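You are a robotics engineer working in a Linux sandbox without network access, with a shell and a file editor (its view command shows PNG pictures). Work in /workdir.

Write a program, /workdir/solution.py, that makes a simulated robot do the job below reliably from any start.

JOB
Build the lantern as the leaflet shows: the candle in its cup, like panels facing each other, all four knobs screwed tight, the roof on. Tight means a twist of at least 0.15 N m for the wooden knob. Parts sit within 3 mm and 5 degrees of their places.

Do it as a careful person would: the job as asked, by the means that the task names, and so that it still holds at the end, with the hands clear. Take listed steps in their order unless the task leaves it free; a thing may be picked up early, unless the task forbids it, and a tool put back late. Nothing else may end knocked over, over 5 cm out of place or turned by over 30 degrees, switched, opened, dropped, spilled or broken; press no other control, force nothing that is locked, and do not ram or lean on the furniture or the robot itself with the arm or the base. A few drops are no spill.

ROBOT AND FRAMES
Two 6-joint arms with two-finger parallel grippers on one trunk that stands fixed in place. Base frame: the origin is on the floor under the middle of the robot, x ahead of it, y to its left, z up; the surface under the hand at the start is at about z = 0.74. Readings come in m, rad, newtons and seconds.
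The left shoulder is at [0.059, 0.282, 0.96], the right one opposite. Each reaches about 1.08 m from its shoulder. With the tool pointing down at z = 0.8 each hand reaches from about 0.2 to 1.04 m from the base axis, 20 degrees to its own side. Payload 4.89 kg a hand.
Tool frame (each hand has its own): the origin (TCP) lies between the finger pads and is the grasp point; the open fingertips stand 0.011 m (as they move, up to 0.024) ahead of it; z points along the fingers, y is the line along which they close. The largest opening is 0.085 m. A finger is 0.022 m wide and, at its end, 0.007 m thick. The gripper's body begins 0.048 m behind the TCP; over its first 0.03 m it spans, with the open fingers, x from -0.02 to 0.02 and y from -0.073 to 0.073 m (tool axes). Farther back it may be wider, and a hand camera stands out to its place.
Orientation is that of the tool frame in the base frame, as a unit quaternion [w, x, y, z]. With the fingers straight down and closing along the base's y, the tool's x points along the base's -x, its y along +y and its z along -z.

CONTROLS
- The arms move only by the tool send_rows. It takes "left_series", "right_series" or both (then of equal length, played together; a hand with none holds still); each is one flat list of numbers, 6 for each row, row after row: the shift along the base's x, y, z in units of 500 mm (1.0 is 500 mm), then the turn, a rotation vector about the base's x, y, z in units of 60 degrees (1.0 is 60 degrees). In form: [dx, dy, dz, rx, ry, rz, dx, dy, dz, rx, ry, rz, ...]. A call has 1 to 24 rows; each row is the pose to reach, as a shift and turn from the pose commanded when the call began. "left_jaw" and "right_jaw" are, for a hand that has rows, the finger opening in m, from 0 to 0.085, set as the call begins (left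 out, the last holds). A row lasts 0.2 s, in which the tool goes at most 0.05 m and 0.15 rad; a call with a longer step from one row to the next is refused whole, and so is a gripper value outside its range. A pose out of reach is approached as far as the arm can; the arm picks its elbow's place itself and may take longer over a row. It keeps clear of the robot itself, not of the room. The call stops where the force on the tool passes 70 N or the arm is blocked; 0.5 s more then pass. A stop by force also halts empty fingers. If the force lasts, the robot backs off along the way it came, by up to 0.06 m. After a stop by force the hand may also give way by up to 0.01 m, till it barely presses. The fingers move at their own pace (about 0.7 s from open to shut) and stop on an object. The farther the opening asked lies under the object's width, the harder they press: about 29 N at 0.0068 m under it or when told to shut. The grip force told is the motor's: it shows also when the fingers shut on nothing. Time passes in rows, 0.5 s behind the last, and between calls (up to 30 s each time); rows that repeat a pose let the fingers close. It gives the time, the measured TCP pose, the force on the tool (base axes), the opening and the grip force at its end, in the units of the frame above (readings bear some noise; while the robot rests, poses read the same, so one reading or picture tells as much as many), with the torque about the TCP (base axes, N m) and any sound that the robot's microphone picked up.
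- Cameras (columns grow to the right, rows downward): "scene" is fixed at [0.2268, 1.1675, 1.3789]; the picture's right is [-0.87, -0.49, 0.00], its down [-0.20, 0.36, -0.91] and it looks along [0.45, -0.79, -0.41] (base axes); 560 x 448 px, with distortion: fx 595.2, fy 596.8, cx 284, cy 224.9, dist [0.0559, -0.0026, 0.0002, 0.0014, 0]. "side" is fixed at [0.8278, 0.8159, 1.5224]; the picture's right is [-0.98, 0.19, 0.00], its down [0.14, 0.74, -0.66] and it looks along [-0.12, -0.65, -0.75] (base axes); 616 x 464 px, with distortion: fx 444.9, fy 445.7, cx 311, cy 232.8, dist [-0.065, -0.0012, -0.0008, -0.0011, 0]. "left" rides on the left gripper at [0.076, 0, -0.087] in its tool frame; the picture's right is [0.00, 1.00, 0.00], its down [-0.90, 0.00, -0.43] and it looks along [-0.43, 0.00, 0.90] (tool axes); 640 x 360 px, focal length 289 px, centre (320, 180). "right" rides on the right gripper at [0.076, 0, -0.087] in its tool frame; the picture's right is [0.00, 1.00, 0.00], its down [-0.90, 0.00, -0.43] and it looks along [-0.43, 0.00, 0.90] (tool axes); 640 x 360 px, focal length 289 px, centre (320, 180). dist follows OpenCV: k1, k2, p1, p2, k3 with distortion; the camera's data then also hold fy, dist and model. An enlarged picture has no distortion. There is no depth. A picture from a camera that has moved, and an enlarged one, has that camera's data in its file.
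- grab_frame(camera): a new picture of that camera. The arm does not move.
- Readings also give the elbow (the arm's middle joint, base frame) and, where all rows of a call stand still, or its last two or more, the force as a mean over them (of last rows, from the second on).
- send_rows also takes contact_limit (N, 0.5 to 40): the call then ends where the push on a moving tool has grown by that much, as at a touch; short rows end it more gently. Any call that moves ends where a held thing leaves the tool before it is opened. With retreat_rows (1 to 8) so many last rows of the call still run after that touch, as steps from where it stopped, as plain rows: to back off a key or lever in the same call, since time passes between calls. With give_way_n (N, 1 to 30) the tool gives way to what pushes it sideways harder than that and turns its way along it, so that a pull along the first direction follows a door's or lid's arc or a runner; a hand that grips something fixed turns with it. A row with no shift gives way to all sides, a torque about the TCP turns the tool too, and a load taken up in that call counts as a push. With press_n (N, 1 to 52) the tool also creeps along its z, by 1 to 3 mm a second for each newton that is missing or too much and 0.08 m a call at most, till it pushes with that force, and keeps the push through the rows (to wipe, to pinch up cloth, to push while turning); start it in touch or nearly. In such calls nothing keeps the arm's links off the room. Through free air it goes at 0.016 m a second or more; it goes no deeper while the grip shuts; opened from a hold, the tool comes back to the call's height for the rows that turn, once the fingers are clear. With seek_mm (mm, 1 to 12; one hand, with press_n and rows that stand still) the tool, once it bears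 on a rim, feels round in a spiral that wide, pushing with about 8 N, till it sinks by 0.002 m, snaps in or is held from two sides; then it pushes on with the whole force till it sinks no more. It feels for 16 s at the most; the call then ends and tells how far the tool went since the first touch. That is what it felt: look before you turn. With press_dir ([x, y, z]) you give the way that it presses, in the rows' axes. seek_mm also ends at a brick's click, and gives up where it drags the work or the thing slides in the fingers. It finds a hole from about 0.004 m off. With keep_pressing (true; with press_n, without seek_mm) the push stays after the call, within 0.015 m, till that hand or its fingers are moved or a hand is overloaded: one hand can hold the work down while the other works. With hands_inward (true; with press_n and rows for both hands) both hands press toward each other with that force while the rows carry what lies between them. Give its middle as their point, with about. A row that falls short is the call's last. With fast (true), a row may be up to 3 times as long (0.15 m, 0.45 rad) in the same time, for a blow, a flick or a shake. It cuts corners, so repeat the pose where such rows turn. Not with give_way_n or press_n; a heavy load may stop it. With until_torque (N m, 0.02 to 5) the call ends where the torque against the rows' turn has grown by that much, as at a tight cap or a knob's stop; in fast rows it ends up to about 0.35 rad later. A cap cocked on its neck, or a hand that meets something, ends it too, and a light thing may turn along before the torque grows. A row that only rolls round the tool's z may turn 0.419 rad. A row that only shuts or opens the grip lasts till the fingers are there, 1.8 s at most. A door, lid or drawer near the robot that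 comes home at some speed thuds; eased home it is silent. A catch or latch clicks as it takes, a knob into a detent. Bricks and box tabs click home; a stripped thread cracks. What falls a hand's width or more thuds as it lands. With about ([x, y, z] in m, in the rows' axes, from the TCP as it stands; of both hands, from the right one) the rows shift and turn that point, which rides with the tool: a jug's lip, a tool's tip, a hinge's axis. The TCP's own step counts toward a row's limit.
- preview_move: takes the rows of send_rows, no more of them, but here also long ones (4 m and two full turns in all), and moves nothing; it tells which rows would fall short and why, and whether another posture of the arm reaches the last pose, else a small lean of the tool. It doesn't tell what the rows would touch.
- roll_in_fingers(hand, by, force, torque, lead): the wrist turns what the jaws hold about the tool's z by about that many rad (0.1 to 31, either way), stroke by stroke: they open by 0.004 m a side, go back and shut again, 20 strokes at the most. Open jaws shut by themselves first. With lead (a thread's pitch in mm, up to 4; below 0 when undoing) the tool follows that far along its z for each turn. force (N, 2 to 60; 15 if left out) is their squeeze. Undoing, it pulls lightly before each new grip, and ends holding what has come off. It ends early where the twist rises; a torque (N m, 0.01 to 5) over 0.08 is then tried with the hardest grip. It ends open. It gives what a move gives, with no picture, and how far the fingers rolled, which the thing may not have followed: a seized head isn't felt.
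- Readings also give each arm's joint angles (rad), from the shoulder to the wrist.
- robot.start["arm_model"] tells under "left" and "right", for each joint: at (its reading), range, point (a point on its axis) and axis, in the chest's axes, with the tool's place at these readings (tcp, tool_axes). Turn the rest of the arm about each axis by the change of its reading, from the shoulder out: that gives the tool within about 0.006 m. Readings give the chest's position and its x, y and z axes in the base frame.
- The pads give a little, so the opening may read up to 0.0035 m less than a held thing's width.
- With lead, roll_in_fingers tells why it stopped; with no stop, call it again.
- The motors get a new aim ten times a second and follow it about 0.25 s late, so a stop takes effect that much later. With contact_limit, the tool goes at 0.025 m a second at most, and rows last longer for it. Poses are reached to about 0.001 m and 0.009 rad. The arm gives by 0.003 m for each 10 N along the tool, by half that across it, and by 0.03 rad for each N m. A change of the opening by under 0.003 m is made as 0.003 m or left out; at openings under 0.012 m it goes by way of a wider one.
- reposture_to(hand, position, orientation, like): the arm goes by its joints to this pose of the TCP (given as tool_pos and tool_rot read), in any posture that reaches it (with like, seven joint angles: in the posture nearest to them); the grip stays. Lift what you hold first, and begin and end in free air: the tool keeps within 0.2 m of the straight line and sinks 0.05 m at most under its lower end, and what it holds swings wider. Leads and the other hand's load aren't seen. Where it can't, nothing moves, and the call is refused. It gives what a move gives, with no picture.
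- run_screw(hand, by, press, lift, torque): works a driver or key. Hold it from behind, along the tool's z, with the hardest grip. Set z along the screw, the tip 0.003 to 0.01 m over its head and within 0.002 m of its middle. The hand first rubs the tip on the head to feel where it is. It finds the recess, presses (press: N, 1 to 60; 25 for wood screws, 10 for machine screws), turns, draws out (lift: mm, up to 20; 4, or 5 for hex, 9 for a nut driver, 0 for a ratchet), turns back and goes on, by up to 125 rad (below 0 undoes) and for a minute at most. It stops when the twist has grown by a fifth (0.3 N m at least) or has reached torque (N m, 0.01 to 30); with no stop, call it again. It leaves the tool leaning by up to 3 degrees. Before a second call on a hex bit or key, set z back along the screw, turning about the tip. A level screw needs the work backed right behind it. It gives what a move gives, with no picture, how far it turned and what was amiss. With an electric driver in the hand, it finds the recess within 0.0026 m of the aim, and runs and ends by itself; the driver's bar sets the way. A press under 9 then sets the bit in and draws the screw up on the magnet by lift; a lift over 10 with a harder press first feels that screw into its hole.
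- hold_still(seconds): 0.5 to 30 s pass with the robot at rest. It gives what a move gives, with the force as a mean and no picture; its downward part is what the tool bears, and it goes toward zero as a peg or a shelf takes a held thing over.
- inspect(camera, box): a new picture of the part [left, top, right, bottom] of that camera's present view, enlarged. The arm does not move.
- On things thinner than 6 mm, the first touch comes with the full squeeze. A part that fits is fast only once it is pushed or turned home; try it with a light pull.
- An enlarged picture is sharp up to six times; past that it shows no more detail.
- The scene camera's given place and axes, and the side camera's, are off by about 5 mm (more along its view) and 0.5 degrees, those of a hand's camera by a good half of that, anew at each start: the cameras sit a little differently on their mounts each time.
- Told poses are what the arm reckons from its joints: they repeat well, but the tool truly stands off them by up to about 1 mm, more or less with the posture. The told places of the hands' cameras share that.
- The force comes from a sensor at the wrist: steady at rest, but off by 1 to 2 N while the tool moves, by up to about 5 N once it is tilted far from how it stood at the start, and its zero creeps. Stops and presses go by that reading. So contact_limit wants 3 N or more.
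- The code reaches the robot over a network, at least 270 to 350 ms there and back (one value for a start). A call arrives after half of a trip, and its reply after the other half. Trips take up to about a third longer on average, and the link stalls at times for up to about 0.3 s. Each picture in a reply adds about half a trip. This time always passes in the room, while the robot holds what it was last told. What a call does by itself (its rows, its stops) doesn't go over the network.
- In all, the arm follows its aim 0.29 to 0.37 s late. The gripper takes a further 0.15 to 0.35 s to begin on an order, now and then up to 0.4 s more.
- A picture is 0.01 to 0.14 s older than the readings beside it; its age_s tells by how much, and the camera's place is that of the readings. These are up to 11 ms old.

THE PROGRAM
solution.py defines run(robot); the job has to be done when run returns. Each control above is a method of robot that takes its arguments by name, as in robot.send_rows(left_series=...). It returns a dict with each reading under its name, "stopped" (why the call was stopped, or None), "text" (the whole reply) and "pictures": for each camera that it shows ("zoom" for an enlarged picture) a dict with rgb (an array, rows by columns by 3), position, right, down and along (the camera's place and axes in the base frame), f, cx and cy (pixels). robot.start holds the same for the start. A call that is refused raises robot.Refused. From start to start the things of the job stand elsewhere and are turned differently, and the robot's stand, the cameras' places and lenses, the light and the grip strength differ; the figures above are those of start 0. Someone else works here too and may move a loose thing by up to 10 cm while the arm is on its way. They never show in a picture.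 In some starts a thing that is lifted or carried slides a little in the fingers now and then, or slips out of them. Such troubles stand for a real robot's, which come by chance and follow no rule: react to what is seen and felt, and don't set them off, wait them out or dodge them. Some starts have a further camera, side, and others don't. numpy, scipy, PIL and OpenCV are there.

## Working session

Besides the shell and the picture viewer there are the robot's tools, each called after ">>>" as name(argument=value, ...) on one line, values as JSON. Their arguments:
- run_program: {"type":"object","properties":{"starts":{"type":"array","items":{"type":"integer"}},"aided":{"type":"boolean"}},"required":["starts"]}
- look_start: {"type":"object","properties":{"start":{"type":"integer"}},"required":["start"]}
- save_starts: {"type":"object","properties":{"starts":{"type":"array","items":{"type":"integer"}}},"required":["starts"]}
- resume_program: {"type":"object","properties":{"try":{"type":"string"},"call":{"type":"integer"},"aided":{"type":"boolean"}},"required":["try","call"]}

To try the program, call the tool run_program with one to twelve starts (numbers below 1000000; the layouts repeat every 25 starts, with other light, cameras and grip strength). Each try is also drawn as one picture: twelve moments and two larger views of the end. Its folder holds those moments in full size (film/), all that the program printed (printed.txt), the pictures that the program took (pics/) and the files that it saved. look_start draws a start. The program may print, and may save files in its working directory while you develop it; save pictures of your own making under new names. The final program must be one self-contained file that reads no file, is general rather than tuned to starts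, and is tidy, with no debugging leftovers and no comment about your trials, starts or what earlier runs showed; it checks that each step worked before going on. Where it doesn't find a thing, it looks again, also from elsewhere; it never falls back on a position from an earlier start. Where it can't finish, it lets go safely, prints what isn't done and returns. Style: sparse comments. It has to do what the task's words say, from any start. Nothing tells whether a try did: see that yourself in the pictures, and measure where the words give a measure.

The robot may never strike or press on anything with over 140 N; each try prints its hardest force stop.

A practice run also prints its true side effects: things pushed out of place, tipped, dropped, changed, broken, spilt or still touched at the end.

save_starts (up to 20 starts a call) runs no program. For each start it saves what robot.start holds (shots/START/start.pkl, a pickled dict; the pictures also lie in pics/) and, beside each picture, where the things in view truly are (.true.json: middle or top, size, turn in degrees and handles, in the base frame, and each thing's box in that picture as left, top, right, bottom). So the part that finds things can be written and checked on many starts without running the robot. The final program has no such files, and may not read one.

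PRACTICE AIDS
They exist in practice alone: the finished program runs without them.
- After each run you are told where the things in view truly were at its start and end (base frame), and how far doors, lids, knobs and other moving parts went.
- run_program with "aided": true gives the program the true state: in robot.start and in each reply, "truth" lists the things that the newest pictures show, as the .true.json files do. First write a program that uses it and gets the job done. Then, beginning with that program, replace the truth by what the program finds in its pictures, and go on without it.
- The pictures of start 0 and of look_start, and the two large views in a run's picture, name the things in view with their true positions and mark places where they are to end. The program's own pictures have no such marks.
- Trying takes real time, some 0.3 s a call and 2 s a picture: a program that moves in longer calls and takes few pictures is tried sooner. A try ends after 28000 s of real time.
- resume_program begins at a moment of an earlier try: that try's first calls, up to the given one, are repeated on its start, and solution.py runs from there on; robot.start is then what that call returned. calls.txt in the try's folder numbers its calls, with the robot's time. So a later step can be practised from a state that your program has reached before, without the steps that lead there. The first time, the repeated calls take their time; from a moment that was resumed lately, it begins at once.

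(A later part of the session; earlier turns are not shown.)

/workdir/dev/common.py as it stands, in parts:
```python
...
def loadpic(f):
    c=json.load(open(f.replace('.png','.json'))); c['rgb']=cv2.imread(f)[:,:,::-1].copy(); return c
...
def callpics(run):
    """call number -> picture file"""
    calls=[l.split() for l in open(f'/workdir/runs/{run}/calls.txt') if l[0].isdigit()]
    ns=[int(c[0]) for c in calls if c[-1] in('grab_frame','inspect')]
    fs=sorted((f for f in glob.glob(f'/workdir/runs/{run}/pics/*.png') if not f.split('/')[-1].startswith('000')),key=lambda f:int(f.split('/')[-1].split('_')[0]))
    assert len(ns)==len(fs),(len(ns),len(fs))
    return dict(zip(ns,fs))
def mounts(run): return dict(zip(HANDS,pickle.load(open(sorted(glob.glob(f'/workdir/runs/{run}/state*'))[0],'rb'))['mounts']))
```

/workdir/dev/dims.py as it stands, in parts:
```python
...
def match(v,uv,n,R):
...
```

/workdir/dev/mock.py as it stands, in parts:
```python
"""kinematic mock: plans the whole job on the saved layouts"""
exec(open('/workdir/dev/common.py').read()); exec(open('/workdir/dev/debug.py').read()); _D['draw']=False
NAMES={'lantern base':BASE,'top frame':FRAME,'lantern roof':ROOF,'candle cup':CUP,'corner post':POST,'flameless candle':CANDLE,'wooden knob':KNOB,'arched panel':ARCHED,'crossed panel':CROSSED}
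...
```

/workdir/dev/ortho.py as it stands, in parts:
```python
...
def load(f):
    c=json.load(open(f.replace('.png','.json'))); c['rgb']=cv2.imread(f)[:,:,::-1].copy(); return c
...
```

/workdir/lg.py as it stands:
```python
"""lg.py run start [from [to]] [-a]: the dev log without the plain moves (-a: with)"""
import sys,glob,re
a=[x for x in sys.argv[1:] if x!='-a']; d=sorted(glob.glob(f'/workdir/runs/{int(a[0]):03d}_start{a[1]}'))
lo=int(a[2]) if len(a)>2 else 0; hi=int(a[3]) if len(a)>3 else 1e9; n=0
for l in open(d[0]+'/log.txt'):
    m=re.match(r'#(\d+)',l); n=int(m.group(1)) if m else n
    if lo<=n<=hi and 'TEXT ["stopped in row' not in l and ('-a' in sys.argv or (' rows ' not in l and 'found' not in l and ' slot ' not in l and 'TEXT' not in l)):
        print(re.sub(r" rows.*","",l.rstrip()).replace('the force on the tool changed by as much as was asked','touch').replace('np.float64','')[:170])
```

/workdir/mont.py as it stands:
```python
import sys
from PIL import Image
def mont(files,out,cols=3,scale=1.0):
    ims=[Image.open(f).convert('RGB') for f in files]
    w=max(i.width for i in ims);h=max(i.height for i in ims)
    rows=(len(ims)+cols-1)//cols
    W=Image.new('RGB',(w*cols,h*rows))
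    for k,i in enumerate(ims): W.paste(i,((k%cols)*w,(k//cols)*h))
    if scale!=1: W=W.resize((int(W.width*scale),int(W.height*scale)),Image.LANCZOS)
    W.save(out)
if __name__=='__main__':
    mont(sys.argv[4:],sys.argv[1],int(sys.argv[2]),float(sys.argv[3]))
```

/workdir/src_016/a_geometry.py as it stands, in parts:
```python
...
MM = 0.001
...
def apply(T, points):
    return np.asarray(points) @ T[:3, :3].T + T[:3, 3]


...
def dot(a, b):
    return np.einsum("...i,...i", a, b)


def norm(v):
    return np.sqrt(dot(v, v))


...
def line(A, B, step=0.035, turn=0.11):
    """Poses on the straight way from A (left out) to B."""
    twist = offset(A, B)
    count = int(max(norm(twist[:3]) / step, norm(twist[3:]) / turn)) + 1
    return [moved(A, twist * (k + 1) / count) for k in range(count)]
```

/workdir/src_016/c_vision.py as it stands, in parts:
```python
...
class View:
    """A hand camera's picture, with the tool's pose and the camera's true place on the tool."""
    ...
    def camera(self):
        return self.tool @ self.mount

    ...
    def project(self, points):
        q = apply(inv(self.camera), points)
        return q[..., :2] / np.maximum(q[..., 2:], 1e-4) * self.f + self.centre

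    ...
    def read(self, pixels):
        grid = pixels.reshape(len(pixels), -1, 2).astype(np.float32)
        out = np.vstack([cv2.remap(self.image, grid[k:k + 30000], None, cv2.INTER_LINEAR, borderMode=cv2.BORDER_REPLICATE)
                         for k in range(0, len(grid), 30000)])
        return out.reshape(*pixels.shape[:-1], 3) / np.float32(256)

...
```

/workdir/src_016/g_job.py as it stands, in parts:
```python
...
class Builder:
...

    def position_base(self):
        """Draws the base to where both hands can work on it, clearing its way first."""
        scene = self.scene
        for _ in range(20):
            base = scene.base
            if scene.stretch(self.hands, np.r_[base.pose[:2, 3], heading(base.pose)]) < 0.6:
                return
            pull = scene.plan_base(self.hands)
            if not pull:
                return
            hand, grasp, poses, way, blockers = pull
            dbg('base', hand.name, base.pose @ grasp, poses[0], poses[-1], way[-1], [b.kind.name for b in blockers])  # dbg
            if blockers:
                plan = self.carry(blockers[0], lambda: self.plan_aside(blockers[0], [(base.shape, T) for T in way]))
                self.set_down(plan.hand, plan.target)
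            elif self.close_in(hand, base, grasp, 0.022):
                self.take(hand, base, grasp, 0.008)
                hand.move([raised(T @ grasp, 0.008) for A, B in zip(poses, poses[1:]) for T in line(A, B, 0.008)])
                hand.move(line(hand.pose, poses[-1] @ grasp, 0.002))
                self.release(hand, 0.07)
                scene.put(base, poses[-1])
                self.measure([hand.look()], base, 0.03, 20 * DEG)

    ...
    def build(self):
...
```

```bash
cd /workdir && python3 lg.py 16 21 117 163 -a | grep "plan\|found post\|#12[34]" | cut -c1-170; python3 lg.py 16 21 199 244 -a | grep "plan\|found post\|#20[56]" | cut -c1-170; sed -n '121,125p;203,207p' runs/016_start21/calls.txt; sed -n '386,390p' runs/016_start11/calls.txt; sed -n '180,184p;309,313p' runs/016_start9/calls.txt;  sed -n '58,62p' runs/016_start20/calls.txt; python3 lg.py 16 11 379 384 -a | cut -c1-170
```

```text
#117 plan post left (778.3 357.9 843.9|170.6 t0.1) -> (788.7 30.4 866.3|154.1 t0.1) 0.01
#123 TEXT ['heard: thud', 'stopped in row 14 (left hand): the held thing left the tool; the commanded pose is now the measured one']
#123 SETBACK the post is not in the fingers
#124 L (599.9 399.6 1049.8|-155.0 t0.2) w85.1 F[0.0, -0.5, 0.2] T[0.05, -0.01, -0.02]
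#160   found post (968.2 384.6 739.2|58.4 t0.0) 0.64
#160   found post (806.1 127.7 739.7|70.1 t0.1) 0.61
#160   found post (798.5 434.4 739.5|62.9 t0.0) 0.59
#160   found post (1122.5 290.0 739.7|-5.3 t0.0) 0.17
#160   found post (1116.8 -136.9 739.6|28.3 t0.0) 0.14
#160   found post (1078.9 288.9 739.3|4.4 t0.0) 0.14
#160   found post (798.6 67.3 740.0|63.9 t0.0) 0.13
#160   found post (796.4 75.1 739.7|53.2 t0.0) 0.11
#160   found post (1241.4 -122.4 740.0|63.7 t0.0) 0.05
#160   found post (690.3 78.5 761.7|66.5 t1.1) -0.05
#160   found post (790.5 32.5 760.2|62.0 t0.8) -0.06
#160   found post (740.3 -67.0 762.3|67.6 t0.3) -0.09
#160 plan post left (798.5 434.4 843.6|152.9 t0.0) -> (788.5 30.0 865.8|154.0 t0.1) 0.01
#199 plan post left (967.1 385.3 843.2|148.4 t7.5) -> (739.9 -65.9 866.8|154.0 t7.4) 0.15
#205 TEXT ['heard: thud', 'stopped in row 15 (left hand): the held thing left the tool; the commanded pose is now the measured one']
#205 SETBACK the post is not in the fingers
#206 L (600.1 399.5 1049.6|155.0 t0.2) w85.1 F[0.6, -0.3, 0.4] T[0.04, 0.09, 0.0]
#242   found post (873.5 117.0 741.0|62.1 t0.1) 0.57
#242   found post (1084.8 293.5 739.9|60.4 t0.0) 0.23
#242   found post (1129.8 -132.8 739.9|41.4 t0.0) 0.18
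#242   found post (1252.5 -118.0 740.1|-0.1 t0.0) 0.06
#242   found post (1239.5 -116.2 740.0|30.0 t0.0) 0.04
#242   found post (743.0 -65.4 760.7|65.5 t0.8) -0.1
#242 plan post left (873.7 116.9 845.1|152.1 t0.1) -> (741.3 -66.9 865.9|154.0 t0.0) 0.03
121 267.1 s send_rows
122 268.9 s send_rows
123 272.3 s send_rows
124 277.3 s send_rows
125 277.6 s grab_frame
203 442.5 s send_rows
204 444.2 s send_rows
205 448.1 s send_rows
206 452.9 s send_rows
207 453.1 s grab_frame
386 871.5 s send_rows
387 873.4 s send_rows
388 877.8 s send_rows
389 883.1 s send_rows
390 886.5 s send_rows
180 390.7 s send_rows
181 392.5 s send_rows
182 394.3 s send_rows
183 396.0 s send_rows
184 399.2 s send_rows
309 658.4 s send_rows
310 660.8 s send_rows
311 662.8 s send_rows
312 664.5 s send_rows
313 671.2 s send_rows
58 147.2 s send_rows
59 149.7 s send_rows
60 151.7 s send_rows
61 153.7 s send_rows
62 160.4 s send_rows
#379   lantern (721.4 10.5 741.2|52.5 t0.1) <0.07 0.73 0.01|0.11 -0.03 -0.05> q 0.54 n 1380
#379   check crossed panel <-0.04 0.04 -0.21|-0.05 0.03 0.22> q 0.80 0.47 n 37
#379 ===== top frame cpu 73 rss 236
#380 L (450.2 419.6 1100.4|-179.8 t0.1) w14.7 F[-0.3, -0.1, -0.3] T[0.03, -0.06, 0.02]
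#381 R (677.9 43.7 942.1|-127.8 t0.2) w50.8 F[-0.1, -0.6, 0.2] T[0.1, -0.05, 0.01]
#382   lantern (721.5 11.0 741.7|52.5 t0.1) <0.09 0.50 0.49|-0.09 0.13 -0.03> q 0.60 n 1461
#382 plan top frame right (924.3 -294.9 764.7|-95.7 t0.1) -> (678.7 44.1 898.9|-127.5 t0.1) 0.35
#383 R (923.9 -295.5 802.0|-95.6 t0.2) w57.5 F[0.0, -0.1, 0.2] T[0.02, -0.03, 0.02]
#384   measure top frame (977.6 -300.8 741.6|84.3 t0.1) <-0.52 -0.49 2.02|-0.00 0.02 0.01> q 0.79 c 0.79 n 291
```

```bash
cd /workdir && cat > dev/scores.py <<'EOF'
import sys,glob,re,collections
N={'leaflet':1,'base':1,'rack':1,'top frame':1,'roof':1,'cup':1,'post':4,'candle':1,'knob':4,'arched panel':2,'crossed panel':2}
T=collections.defaultdict(list);F=collections.defaultdict(list)
for f in sum((glob.glob(f'/workdir/runs/{r}_start*/log.txt') for r in sys.argv[1:]),[]):
    S=collections.defaultdict(list); first=None
    for l in open(f):
        m=re.match(r'#(\d+)   found (.*) \((\S+) (\S+) .*\) (\S+)',l)
        if m:
            first=first or m[1]
            if m[1]==first: S[m[2]].append((float(m[5]),float(m[3]),float(m[4])))
    for k,v in S.items():
        got=[]
        for s,x,y in v:
            if any(abs(x-a)+abs(y-b)<20 for a,b in got): continue
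            (T if len(got)<N[k] else F)[k].append(s); got.append((x,y))
for k in T: print(k,'true',sorted(T[k])[:5],'false',sorted(F[k])[-4:])
EOF
python3 dev/scores.py 016; python3 mont.py m1.png 3 0.8 runs/016_start11/d0136_measure.jpg runs/016_start11/d0138_measure.jpg $(ls runs/016_start15/d016*_check.jpg | head -2) $(ls runs/016_start11/d0[34]*_check.jpg | tail -2)
```

```text
leaflet true [0.49, 0.5, 0.51, 0.53, 0.56] false [0.07, 0.07, 0.07, 0.43]
base true [0.43, 0.45, 0.46, 0.47, 0.49] false [0.14, 0.17, 0.18, 0.2]
rack true [0.36, 0.37, 0.37, 0.38, 0.4] false [0.01, 0.01, 0.01, 0.02]
arched panel true [0.31, 0.33, 0.35, 0.35, 0.35] false []
crossed panel true [0.33, 0.36, 0.36, 0.38, 0.39] false []
top frame true [0.53, 0.54, 0.56, 0.56, 0.56] false [0.06, 0.07, 0.08, 0.09]
roof true [0.37, 0.42, 0.5, 0.51, 0.51] false [0.11, 0.12, 0.12, 0.13]
cup true [0.42, 0.45, 0.45, 0.48, 0.54] false [0.07, 0.07, 0.09, 0.14]
post true [0.41, 0.45, 0.45, 0.47, 0.47] false [0.28, 0.29, 0.3, 0.31]
candle true [0.39, 0.53, 0.55, 0.56, 0.57] false [0.2, 0.22, 0.22, 0.23]
knob true [0.43, 0.43, 0.44, 0.44, 0.45] false [0.12, 0.14, 0.16, 0.16]
```

View /workdir/m1.png

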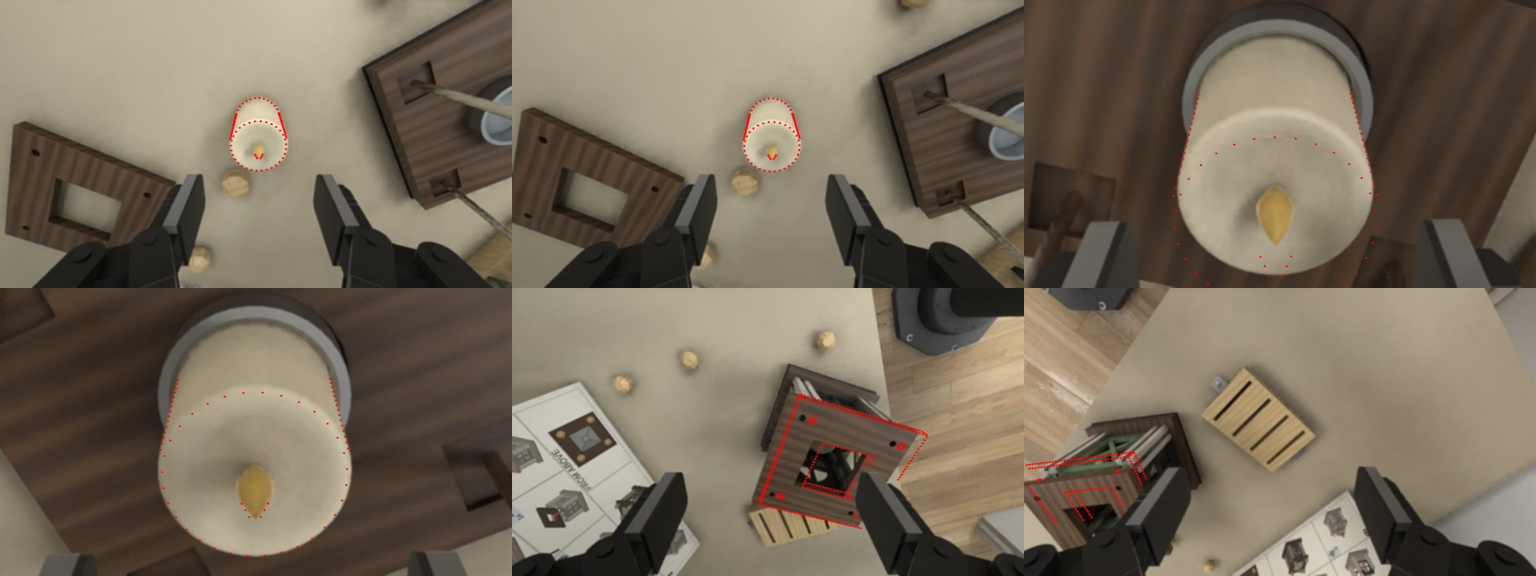

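```bash
cd /workdir && cat > /tmp/v1.py <<'EOF'
exec(open('/workdir/dev/common.py').read())
run='016_start10'; P=callpics(run); M=mounts(run); st=pickle.load(open(sorted(glob.glob(f'runs/{run}/state*'))[0],'rb'))
ims=[]
for name in ('arched panel','crossed panel'):
  best=[]
  for rn in ('016_start10','016_start13','016_start14','016_start17','016_start20'):
    P=callpics(rn); M=mounts(rn)
    for sf in sorted(glob.glob(f'runs/{rn}/state*')):
      st=pickle.load(open(sf,'rb'))
      ns=[n for n in P if st['n']<n<st['n']+4 and 'zoom' not in P[n]] + ([n for n in P if n<=42 and 'zoom' not in P[n]] if st['n']<70 else [])
      for nm,T,seat in st['things']:
        if nm!=name: continue
        T=np.array(T)
        for n in ns:
          c=json.load(open(P[n].replace('.png','.json'))); d=np.array(c['position'])-apply(T,[0,0,0.05])
          if np.dot(-d/norm(d),c['along'])>0.75: best.append((abs(d@T[:3,1])/norm(d)**2,rn,n,T,P[n],M))
  best.sort(key=lambda b:-b[0])
  for b in best[:12:4]:
    v=View(loadpic(b[4]),b[5][b[4].split('_')[-1][:-4]],0.085)
    x,z=np.meshgrid(np.arange(-55,55,0.25),np.arange(110,-5,-0.25))
    s=np.sign((v.camera[:3,3]-b[3][:3,3])@b[3][:3,1])
    im=v.read(v.project(apply(b[3],np.dstack([x,0*x+3*s,z])*MM))); im=(255*(im/255)**0.6).astype(np.uint8)
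    for t in range(-50,51,10): cv2.line(im,((t+55)*4,0),((t+55)*4,8),(255,0,0))
    for t in range(0,111,10): cv2.line(im,(0,(110-t)*4),(8,(110-t)*4),(255,0,0))
    ims.append(im)
cv2.imwrite('m1.png',np.vstack([np.hstack(ims[:3]),np.hstack(ims[3:])])[:,:,::-1])
EOF
python3 /tmp/v1.py
```

```text
(no output)
```

View /workdir/m1.png

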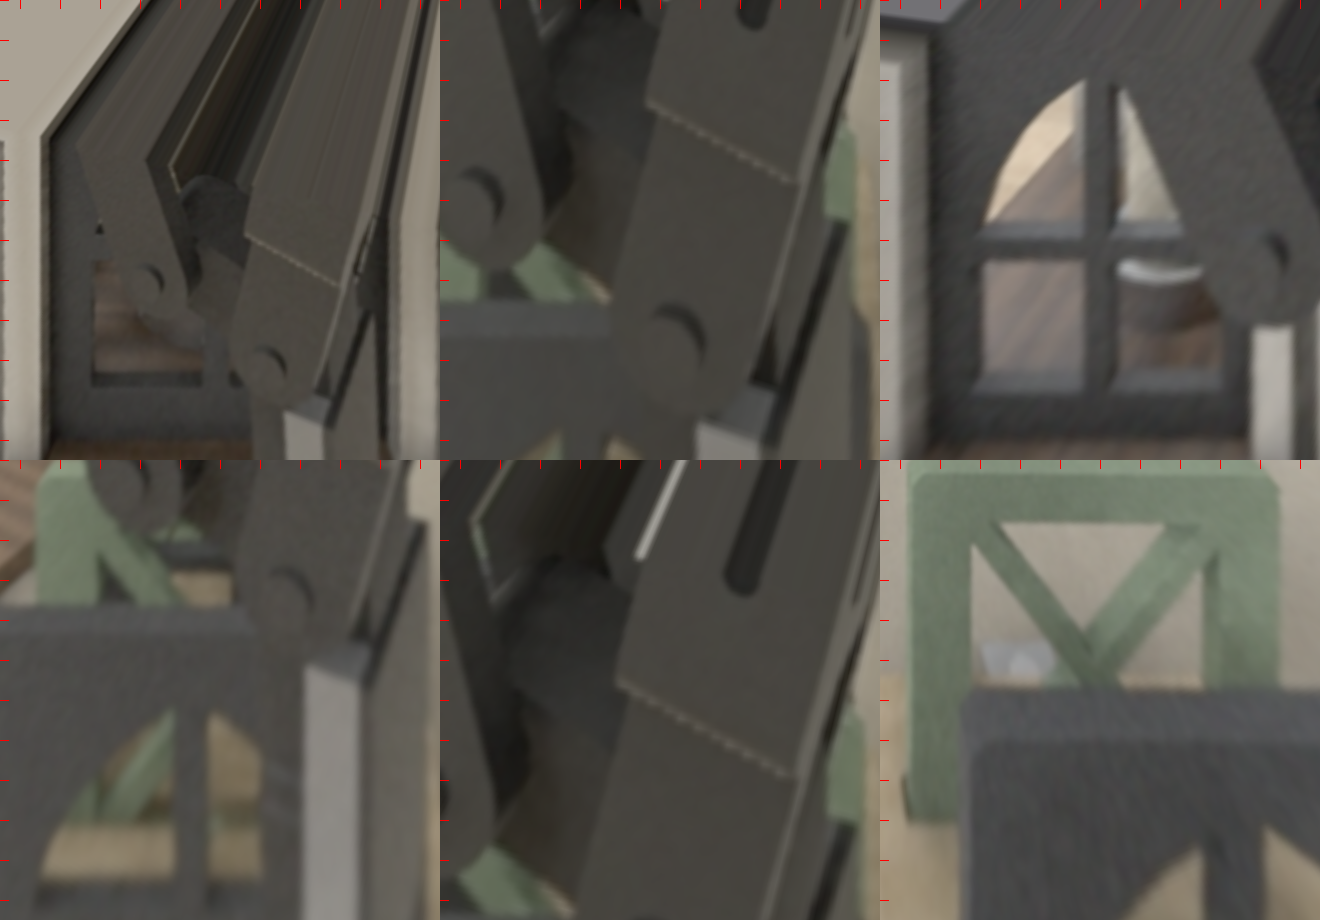

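```bash
cd /workdir
grep -h " slot " runs/016_start{9,11,13,21}/log.txt | awk '$1!="#42"{print $1,$3,$(NF-1),$NF}' | tr '\n' ';' | cut -c1-900; echo; grep -h "calibrate" runs/016*/log.txt | awk '{printf "%.2f ",$NF}'; echo; grep -h " grip " runs/016*/log.txt | sed 's/.*grip \(.*\) <.*> q \(\S*\) .*/\2 \1/' | sort -n | head -12 | tr '\n' ';'; echo;  grep -h " measure " runs/016*/log.txt | sed 's/.*measure \(.*\) (.*> q \(\S*\) .*/\2 \1/' | sort -n | head -14 | tr '\n' ';'; echo; grep -h "  lantern " runs/016*/log.txt | sed 's/.*> q \(\S*\) .*/\1/' | sort -n | head -14 | tr '\n' ' '; echo; python3 lg.py 16 10 257 269 -a | cut -c1-150 | tail -12; python3 lg.py 16 10 272 290 -a | cut -c1-190 | tail -18
```

```text
#221 arched 0.56 0.69;#221 crossed 0.6 0.56;#221 arched 0.52 0.51;#221 crossed 0.56 0.59;#221 arched 0.56 0.69;#221 crossed 0.6 0.56;#221 arched 0.52 0.51;#221 crossed 0.56 0.59;#122 arched 0.48 0.62;#122 crossed 0.53 0.59;#122 arched 0.5 0.6;#122 crossed 0.54 0.67;#122 arched 0.48 0.62;#122 crossed 0.53 0.59;#122 arched 0.5 0.6;#122 crossed 0.54 0.67;#178 arched 0.48 0.61;#178 crossed 0.65 0.52;#178 arched 0.56 0.59;#178 crossed 0.53 0.63;#178 arched 0.48 0.61;#178 crossed 0.65 0.52;#178 arched 0.56 0.59;#178 crossed 0.53 0.63;#160 arched 0.66 0.57;#160 crossed 0.63 0.58;#160 arched 0.54 0.66;#160 crossed 0.6 0.63;#160 arched 0.66 0.57;#160 crossed 0.63 0.58;#160 arched 0.54 0.66;#160 crossed 0.6 0.63;#242 arched 0.58 0.65;#242 crossed 0.65 0.62;#242 arched 0.55 0.65;#242 crossed 0.56 0.59;#242 arched 0.58 0.65;#242 crossed 0.65 0.62;#242 arched 0.55 0.65;#242 crossed 0.56 0.59;

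0.95 0.98 0.87 0.95 0.86 0.98 0.90 0.97 0.83 0.85 0.96 0.42 0.92 0.84 0.93 0.81 0.97 0.92 0.92 0.93 0.97 
0.46 arched panel;0.52 arched panel;0.52 arched panel;0.53 arched panel;0.54 knob;0.55 arched panel;0.55 arched panel;0.55 knob;0.59 arched panel;0.60 arched panel;0.60 candle;0.61 arched panel;
0.05 cup;0.07 candle;0.21 candle;0.50 base;0.50 base;0.50 base;0.51 base;0.52 base;0.52 candle;0.52 roof;0.53 base;0.53 base;0.53 knob;0.54 base;
0.29 0.30 0.35 0.40 0.44 0.46 0.47 0.47 0.48 0.48 0.49 0.49 0.49 0.49 
#261   width 0.0248
#262 R (729.6 -163.2 793.7|-120.4 t7.4) w24.8 F[-0.2, -0.5, -0.4] T[0.08, -0.03, -0.03]
#263 R (734.0 -210.1 796.9|178.9 t7.5) w24.8 F[-0.5, 0.1, 0.0] T[-0.02, -0.05, -0.04]
#264   grip knob <-0.70 -0.07 0.29|-0.09 -0.16 -0.07> q 0.78 0.78 n 113
#265 R (733.7 -208.9 788.6|178.5 t7.0) w24.8 F[-0.3, 0.0, -0.4] T[-0.02, -0.04, -0.02]
#266 R (733.7 -209.3 772.7|178.5 t7.1) w24.8 F[0.1, -0.7, 0.6] T[0.08, 0.03, -0.01]
#267 R (733.9 -208.9 768.5|178.5 t7.0) w24.8 F[-0.3, 0.1, 0.0] T[-0.03, -0.06, -0.01] STOP[stopped in row 9 (right hand): touch; the commanded pose no
#267   lowered <0.39 0.87 1.39|-0.17 0.24 -0.33>
#268 R (732.9 -209.4 768.7|178.5 t7.0) w33.8 F[-0.6, 0.3, -0.5] T[-0.05, -0.07, -0.03]
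#269 R (733.4 -209.5 817.9|178.5 t7.0) w33.8 F[0.0, -0.1, -0.3] T[0.0, -0.02, -0.04]
#269 ===== knob cpu 43 rss 211
#269 plan knob right (735.0 -210.0 767.5|178.9 t0.0) -> (644.2 23.1 913.2|-137.0 t0.0) 0.01
#279 R (645.3 23.6 929.6|-137.1 t0.2) w24.8 F[-0.2, -0.5, -0.4] T[0.07, -0.03, -0.02]
#280 R (645.5 23.7 922.3|-137.1 t0.2) w24.8 F[-0.6, -0.1, -0.6] T[0.02, -0.08, -0.02]
#281 R (644.8 23.9 918.0|-137.1 t0.2) w24.8 F[-0.5, -0.9, -0.2] T[0.13, -0.02, -0.02] STOP[stopped in row 7 (right hand): touch; the commanded pose now lies on the row's 
#281   lowered <-0.39 0.35 0.26|-0.04 0.26 -0.24>
#282 TEXT ['fingers rolled: 10.001', 'strokes: 5']
#282 R (644.4 23.6 916.8|-170.4 t0.7) w38.2 F[-0.3, -0.3, -0.1] T[0.05, -0.05, -0.03] roll [0.0003 0.001  0.0313]
#283 R (644.0 22.4 916.7|-170.2 t0.3) w38.2 F[-0.5, -0.3, -0.1] T[0.04, -0.08, -0.03]
#284 TEXT ['fingers rolled: 17.977', 'strokes: 7']
#284 R (643.5 23.6 915.8|59.4 t0.8) w38.2 F[-0.3, 0.0, 0.0] T[0.01, -0.05, -0.05] roll [-0.0006  0.001   0.0303]
#285 R (644.0 22.5 915.6|59.5 t0.3) w38.2 F[-0.5, -0.5, -0.1] T[0.07, -0.07, -0.04]
#286 TEXT ['fingers rolled: 8.273', 'strokes: 5', 'stopped: the twist at the wrist rose to the torque asked for']
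#286 R (643.6 23.4 916.3|171.6 t0.3) w37.4 F[0.0, -0.7, -0.1] T[0.11, 0.02, -0.03] STOP[the twist at the wrist rose to the torque asked for] roll [-0.0005  0.0008  0.0308
#287 R (643.5 23.2 956.4|171.6 t0.3) w37.4 F[0.0, -0.4, -0.5] T[0.05, 0.01, -0.04]
#288 R (644.8 23.7 963.2|-137.1 t0.2) w37.4 F[0.0, -0.6, -0.6] T[0.08, 0.02, -0.04]
#290   lantern (696.4 -33.0 741.3|-1.8 t0.0) <-0.37 0.42 -0.19|-0.06 -0.05 0.27> q 0.60 n 569
#290   check knob <-0.54 -0.19 0.90|-0.03 -0.03 -7.08> q 0.76 0.76 n 159
#290 ===== knob cpu 44 rss 211
#290 plan knob right (870.9 -412.5 768.0|166.7 t0.0) -> (748.6 -88.7 912.8|178.2 t0.0) 0.02
```

```bash
cd /workdir && grep "  lantern " runs/016*/log.txt | grep "q 0.[23]\|q 0.4[0-4]" | cut -c1-140; F=$(grep "  lantern " runs/016*/log.txt | grep "q 0.[23]\|q 0.4[0-4]" | sed 's/log.txt:#\([0-9]*\) .*/d0\1_lantern.jpg/'); python3 mont.py m1.png 2 1 $(echo $F | cut -d' ' -f1-4)
```

```text
runs/016_start11/log.txt:#426   lantern (721.6 11.0 740.9|52.3 t0.0) <0.07 0.02 -0.85|0.06 0.03 -0.21> q 0.29 n 6961
runs/016_start11/log.txt:#464   lantern (721.3 9.8 740.5|52.3 t0.1) <-0.31 -1.24 -0.43|0.01 0.02 0.07> q 0.30 n 7206
runs/016_start11/log.txt:#502   lantern (721.4 10.8 740.1|52.6 t0.1) <0.07 1.05 -0.39|0.06 -0.03 0.32> q 0.35 n 7621
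runs/016_start15/log.txt:#401   lantern (711.4 44.2 740.2|4.5 t0.0) <-0.39 -0.06 -0.17|-0.04 -0.04 0.27> q 0.44 n 695
runs/016_start20/log.txt:#285   lantern (701.3 55.5 741.6|-0.5 t0.2) <0.06 0.44 0.30|0.15 0.10 -0.08> q 0.40 n 1313
```

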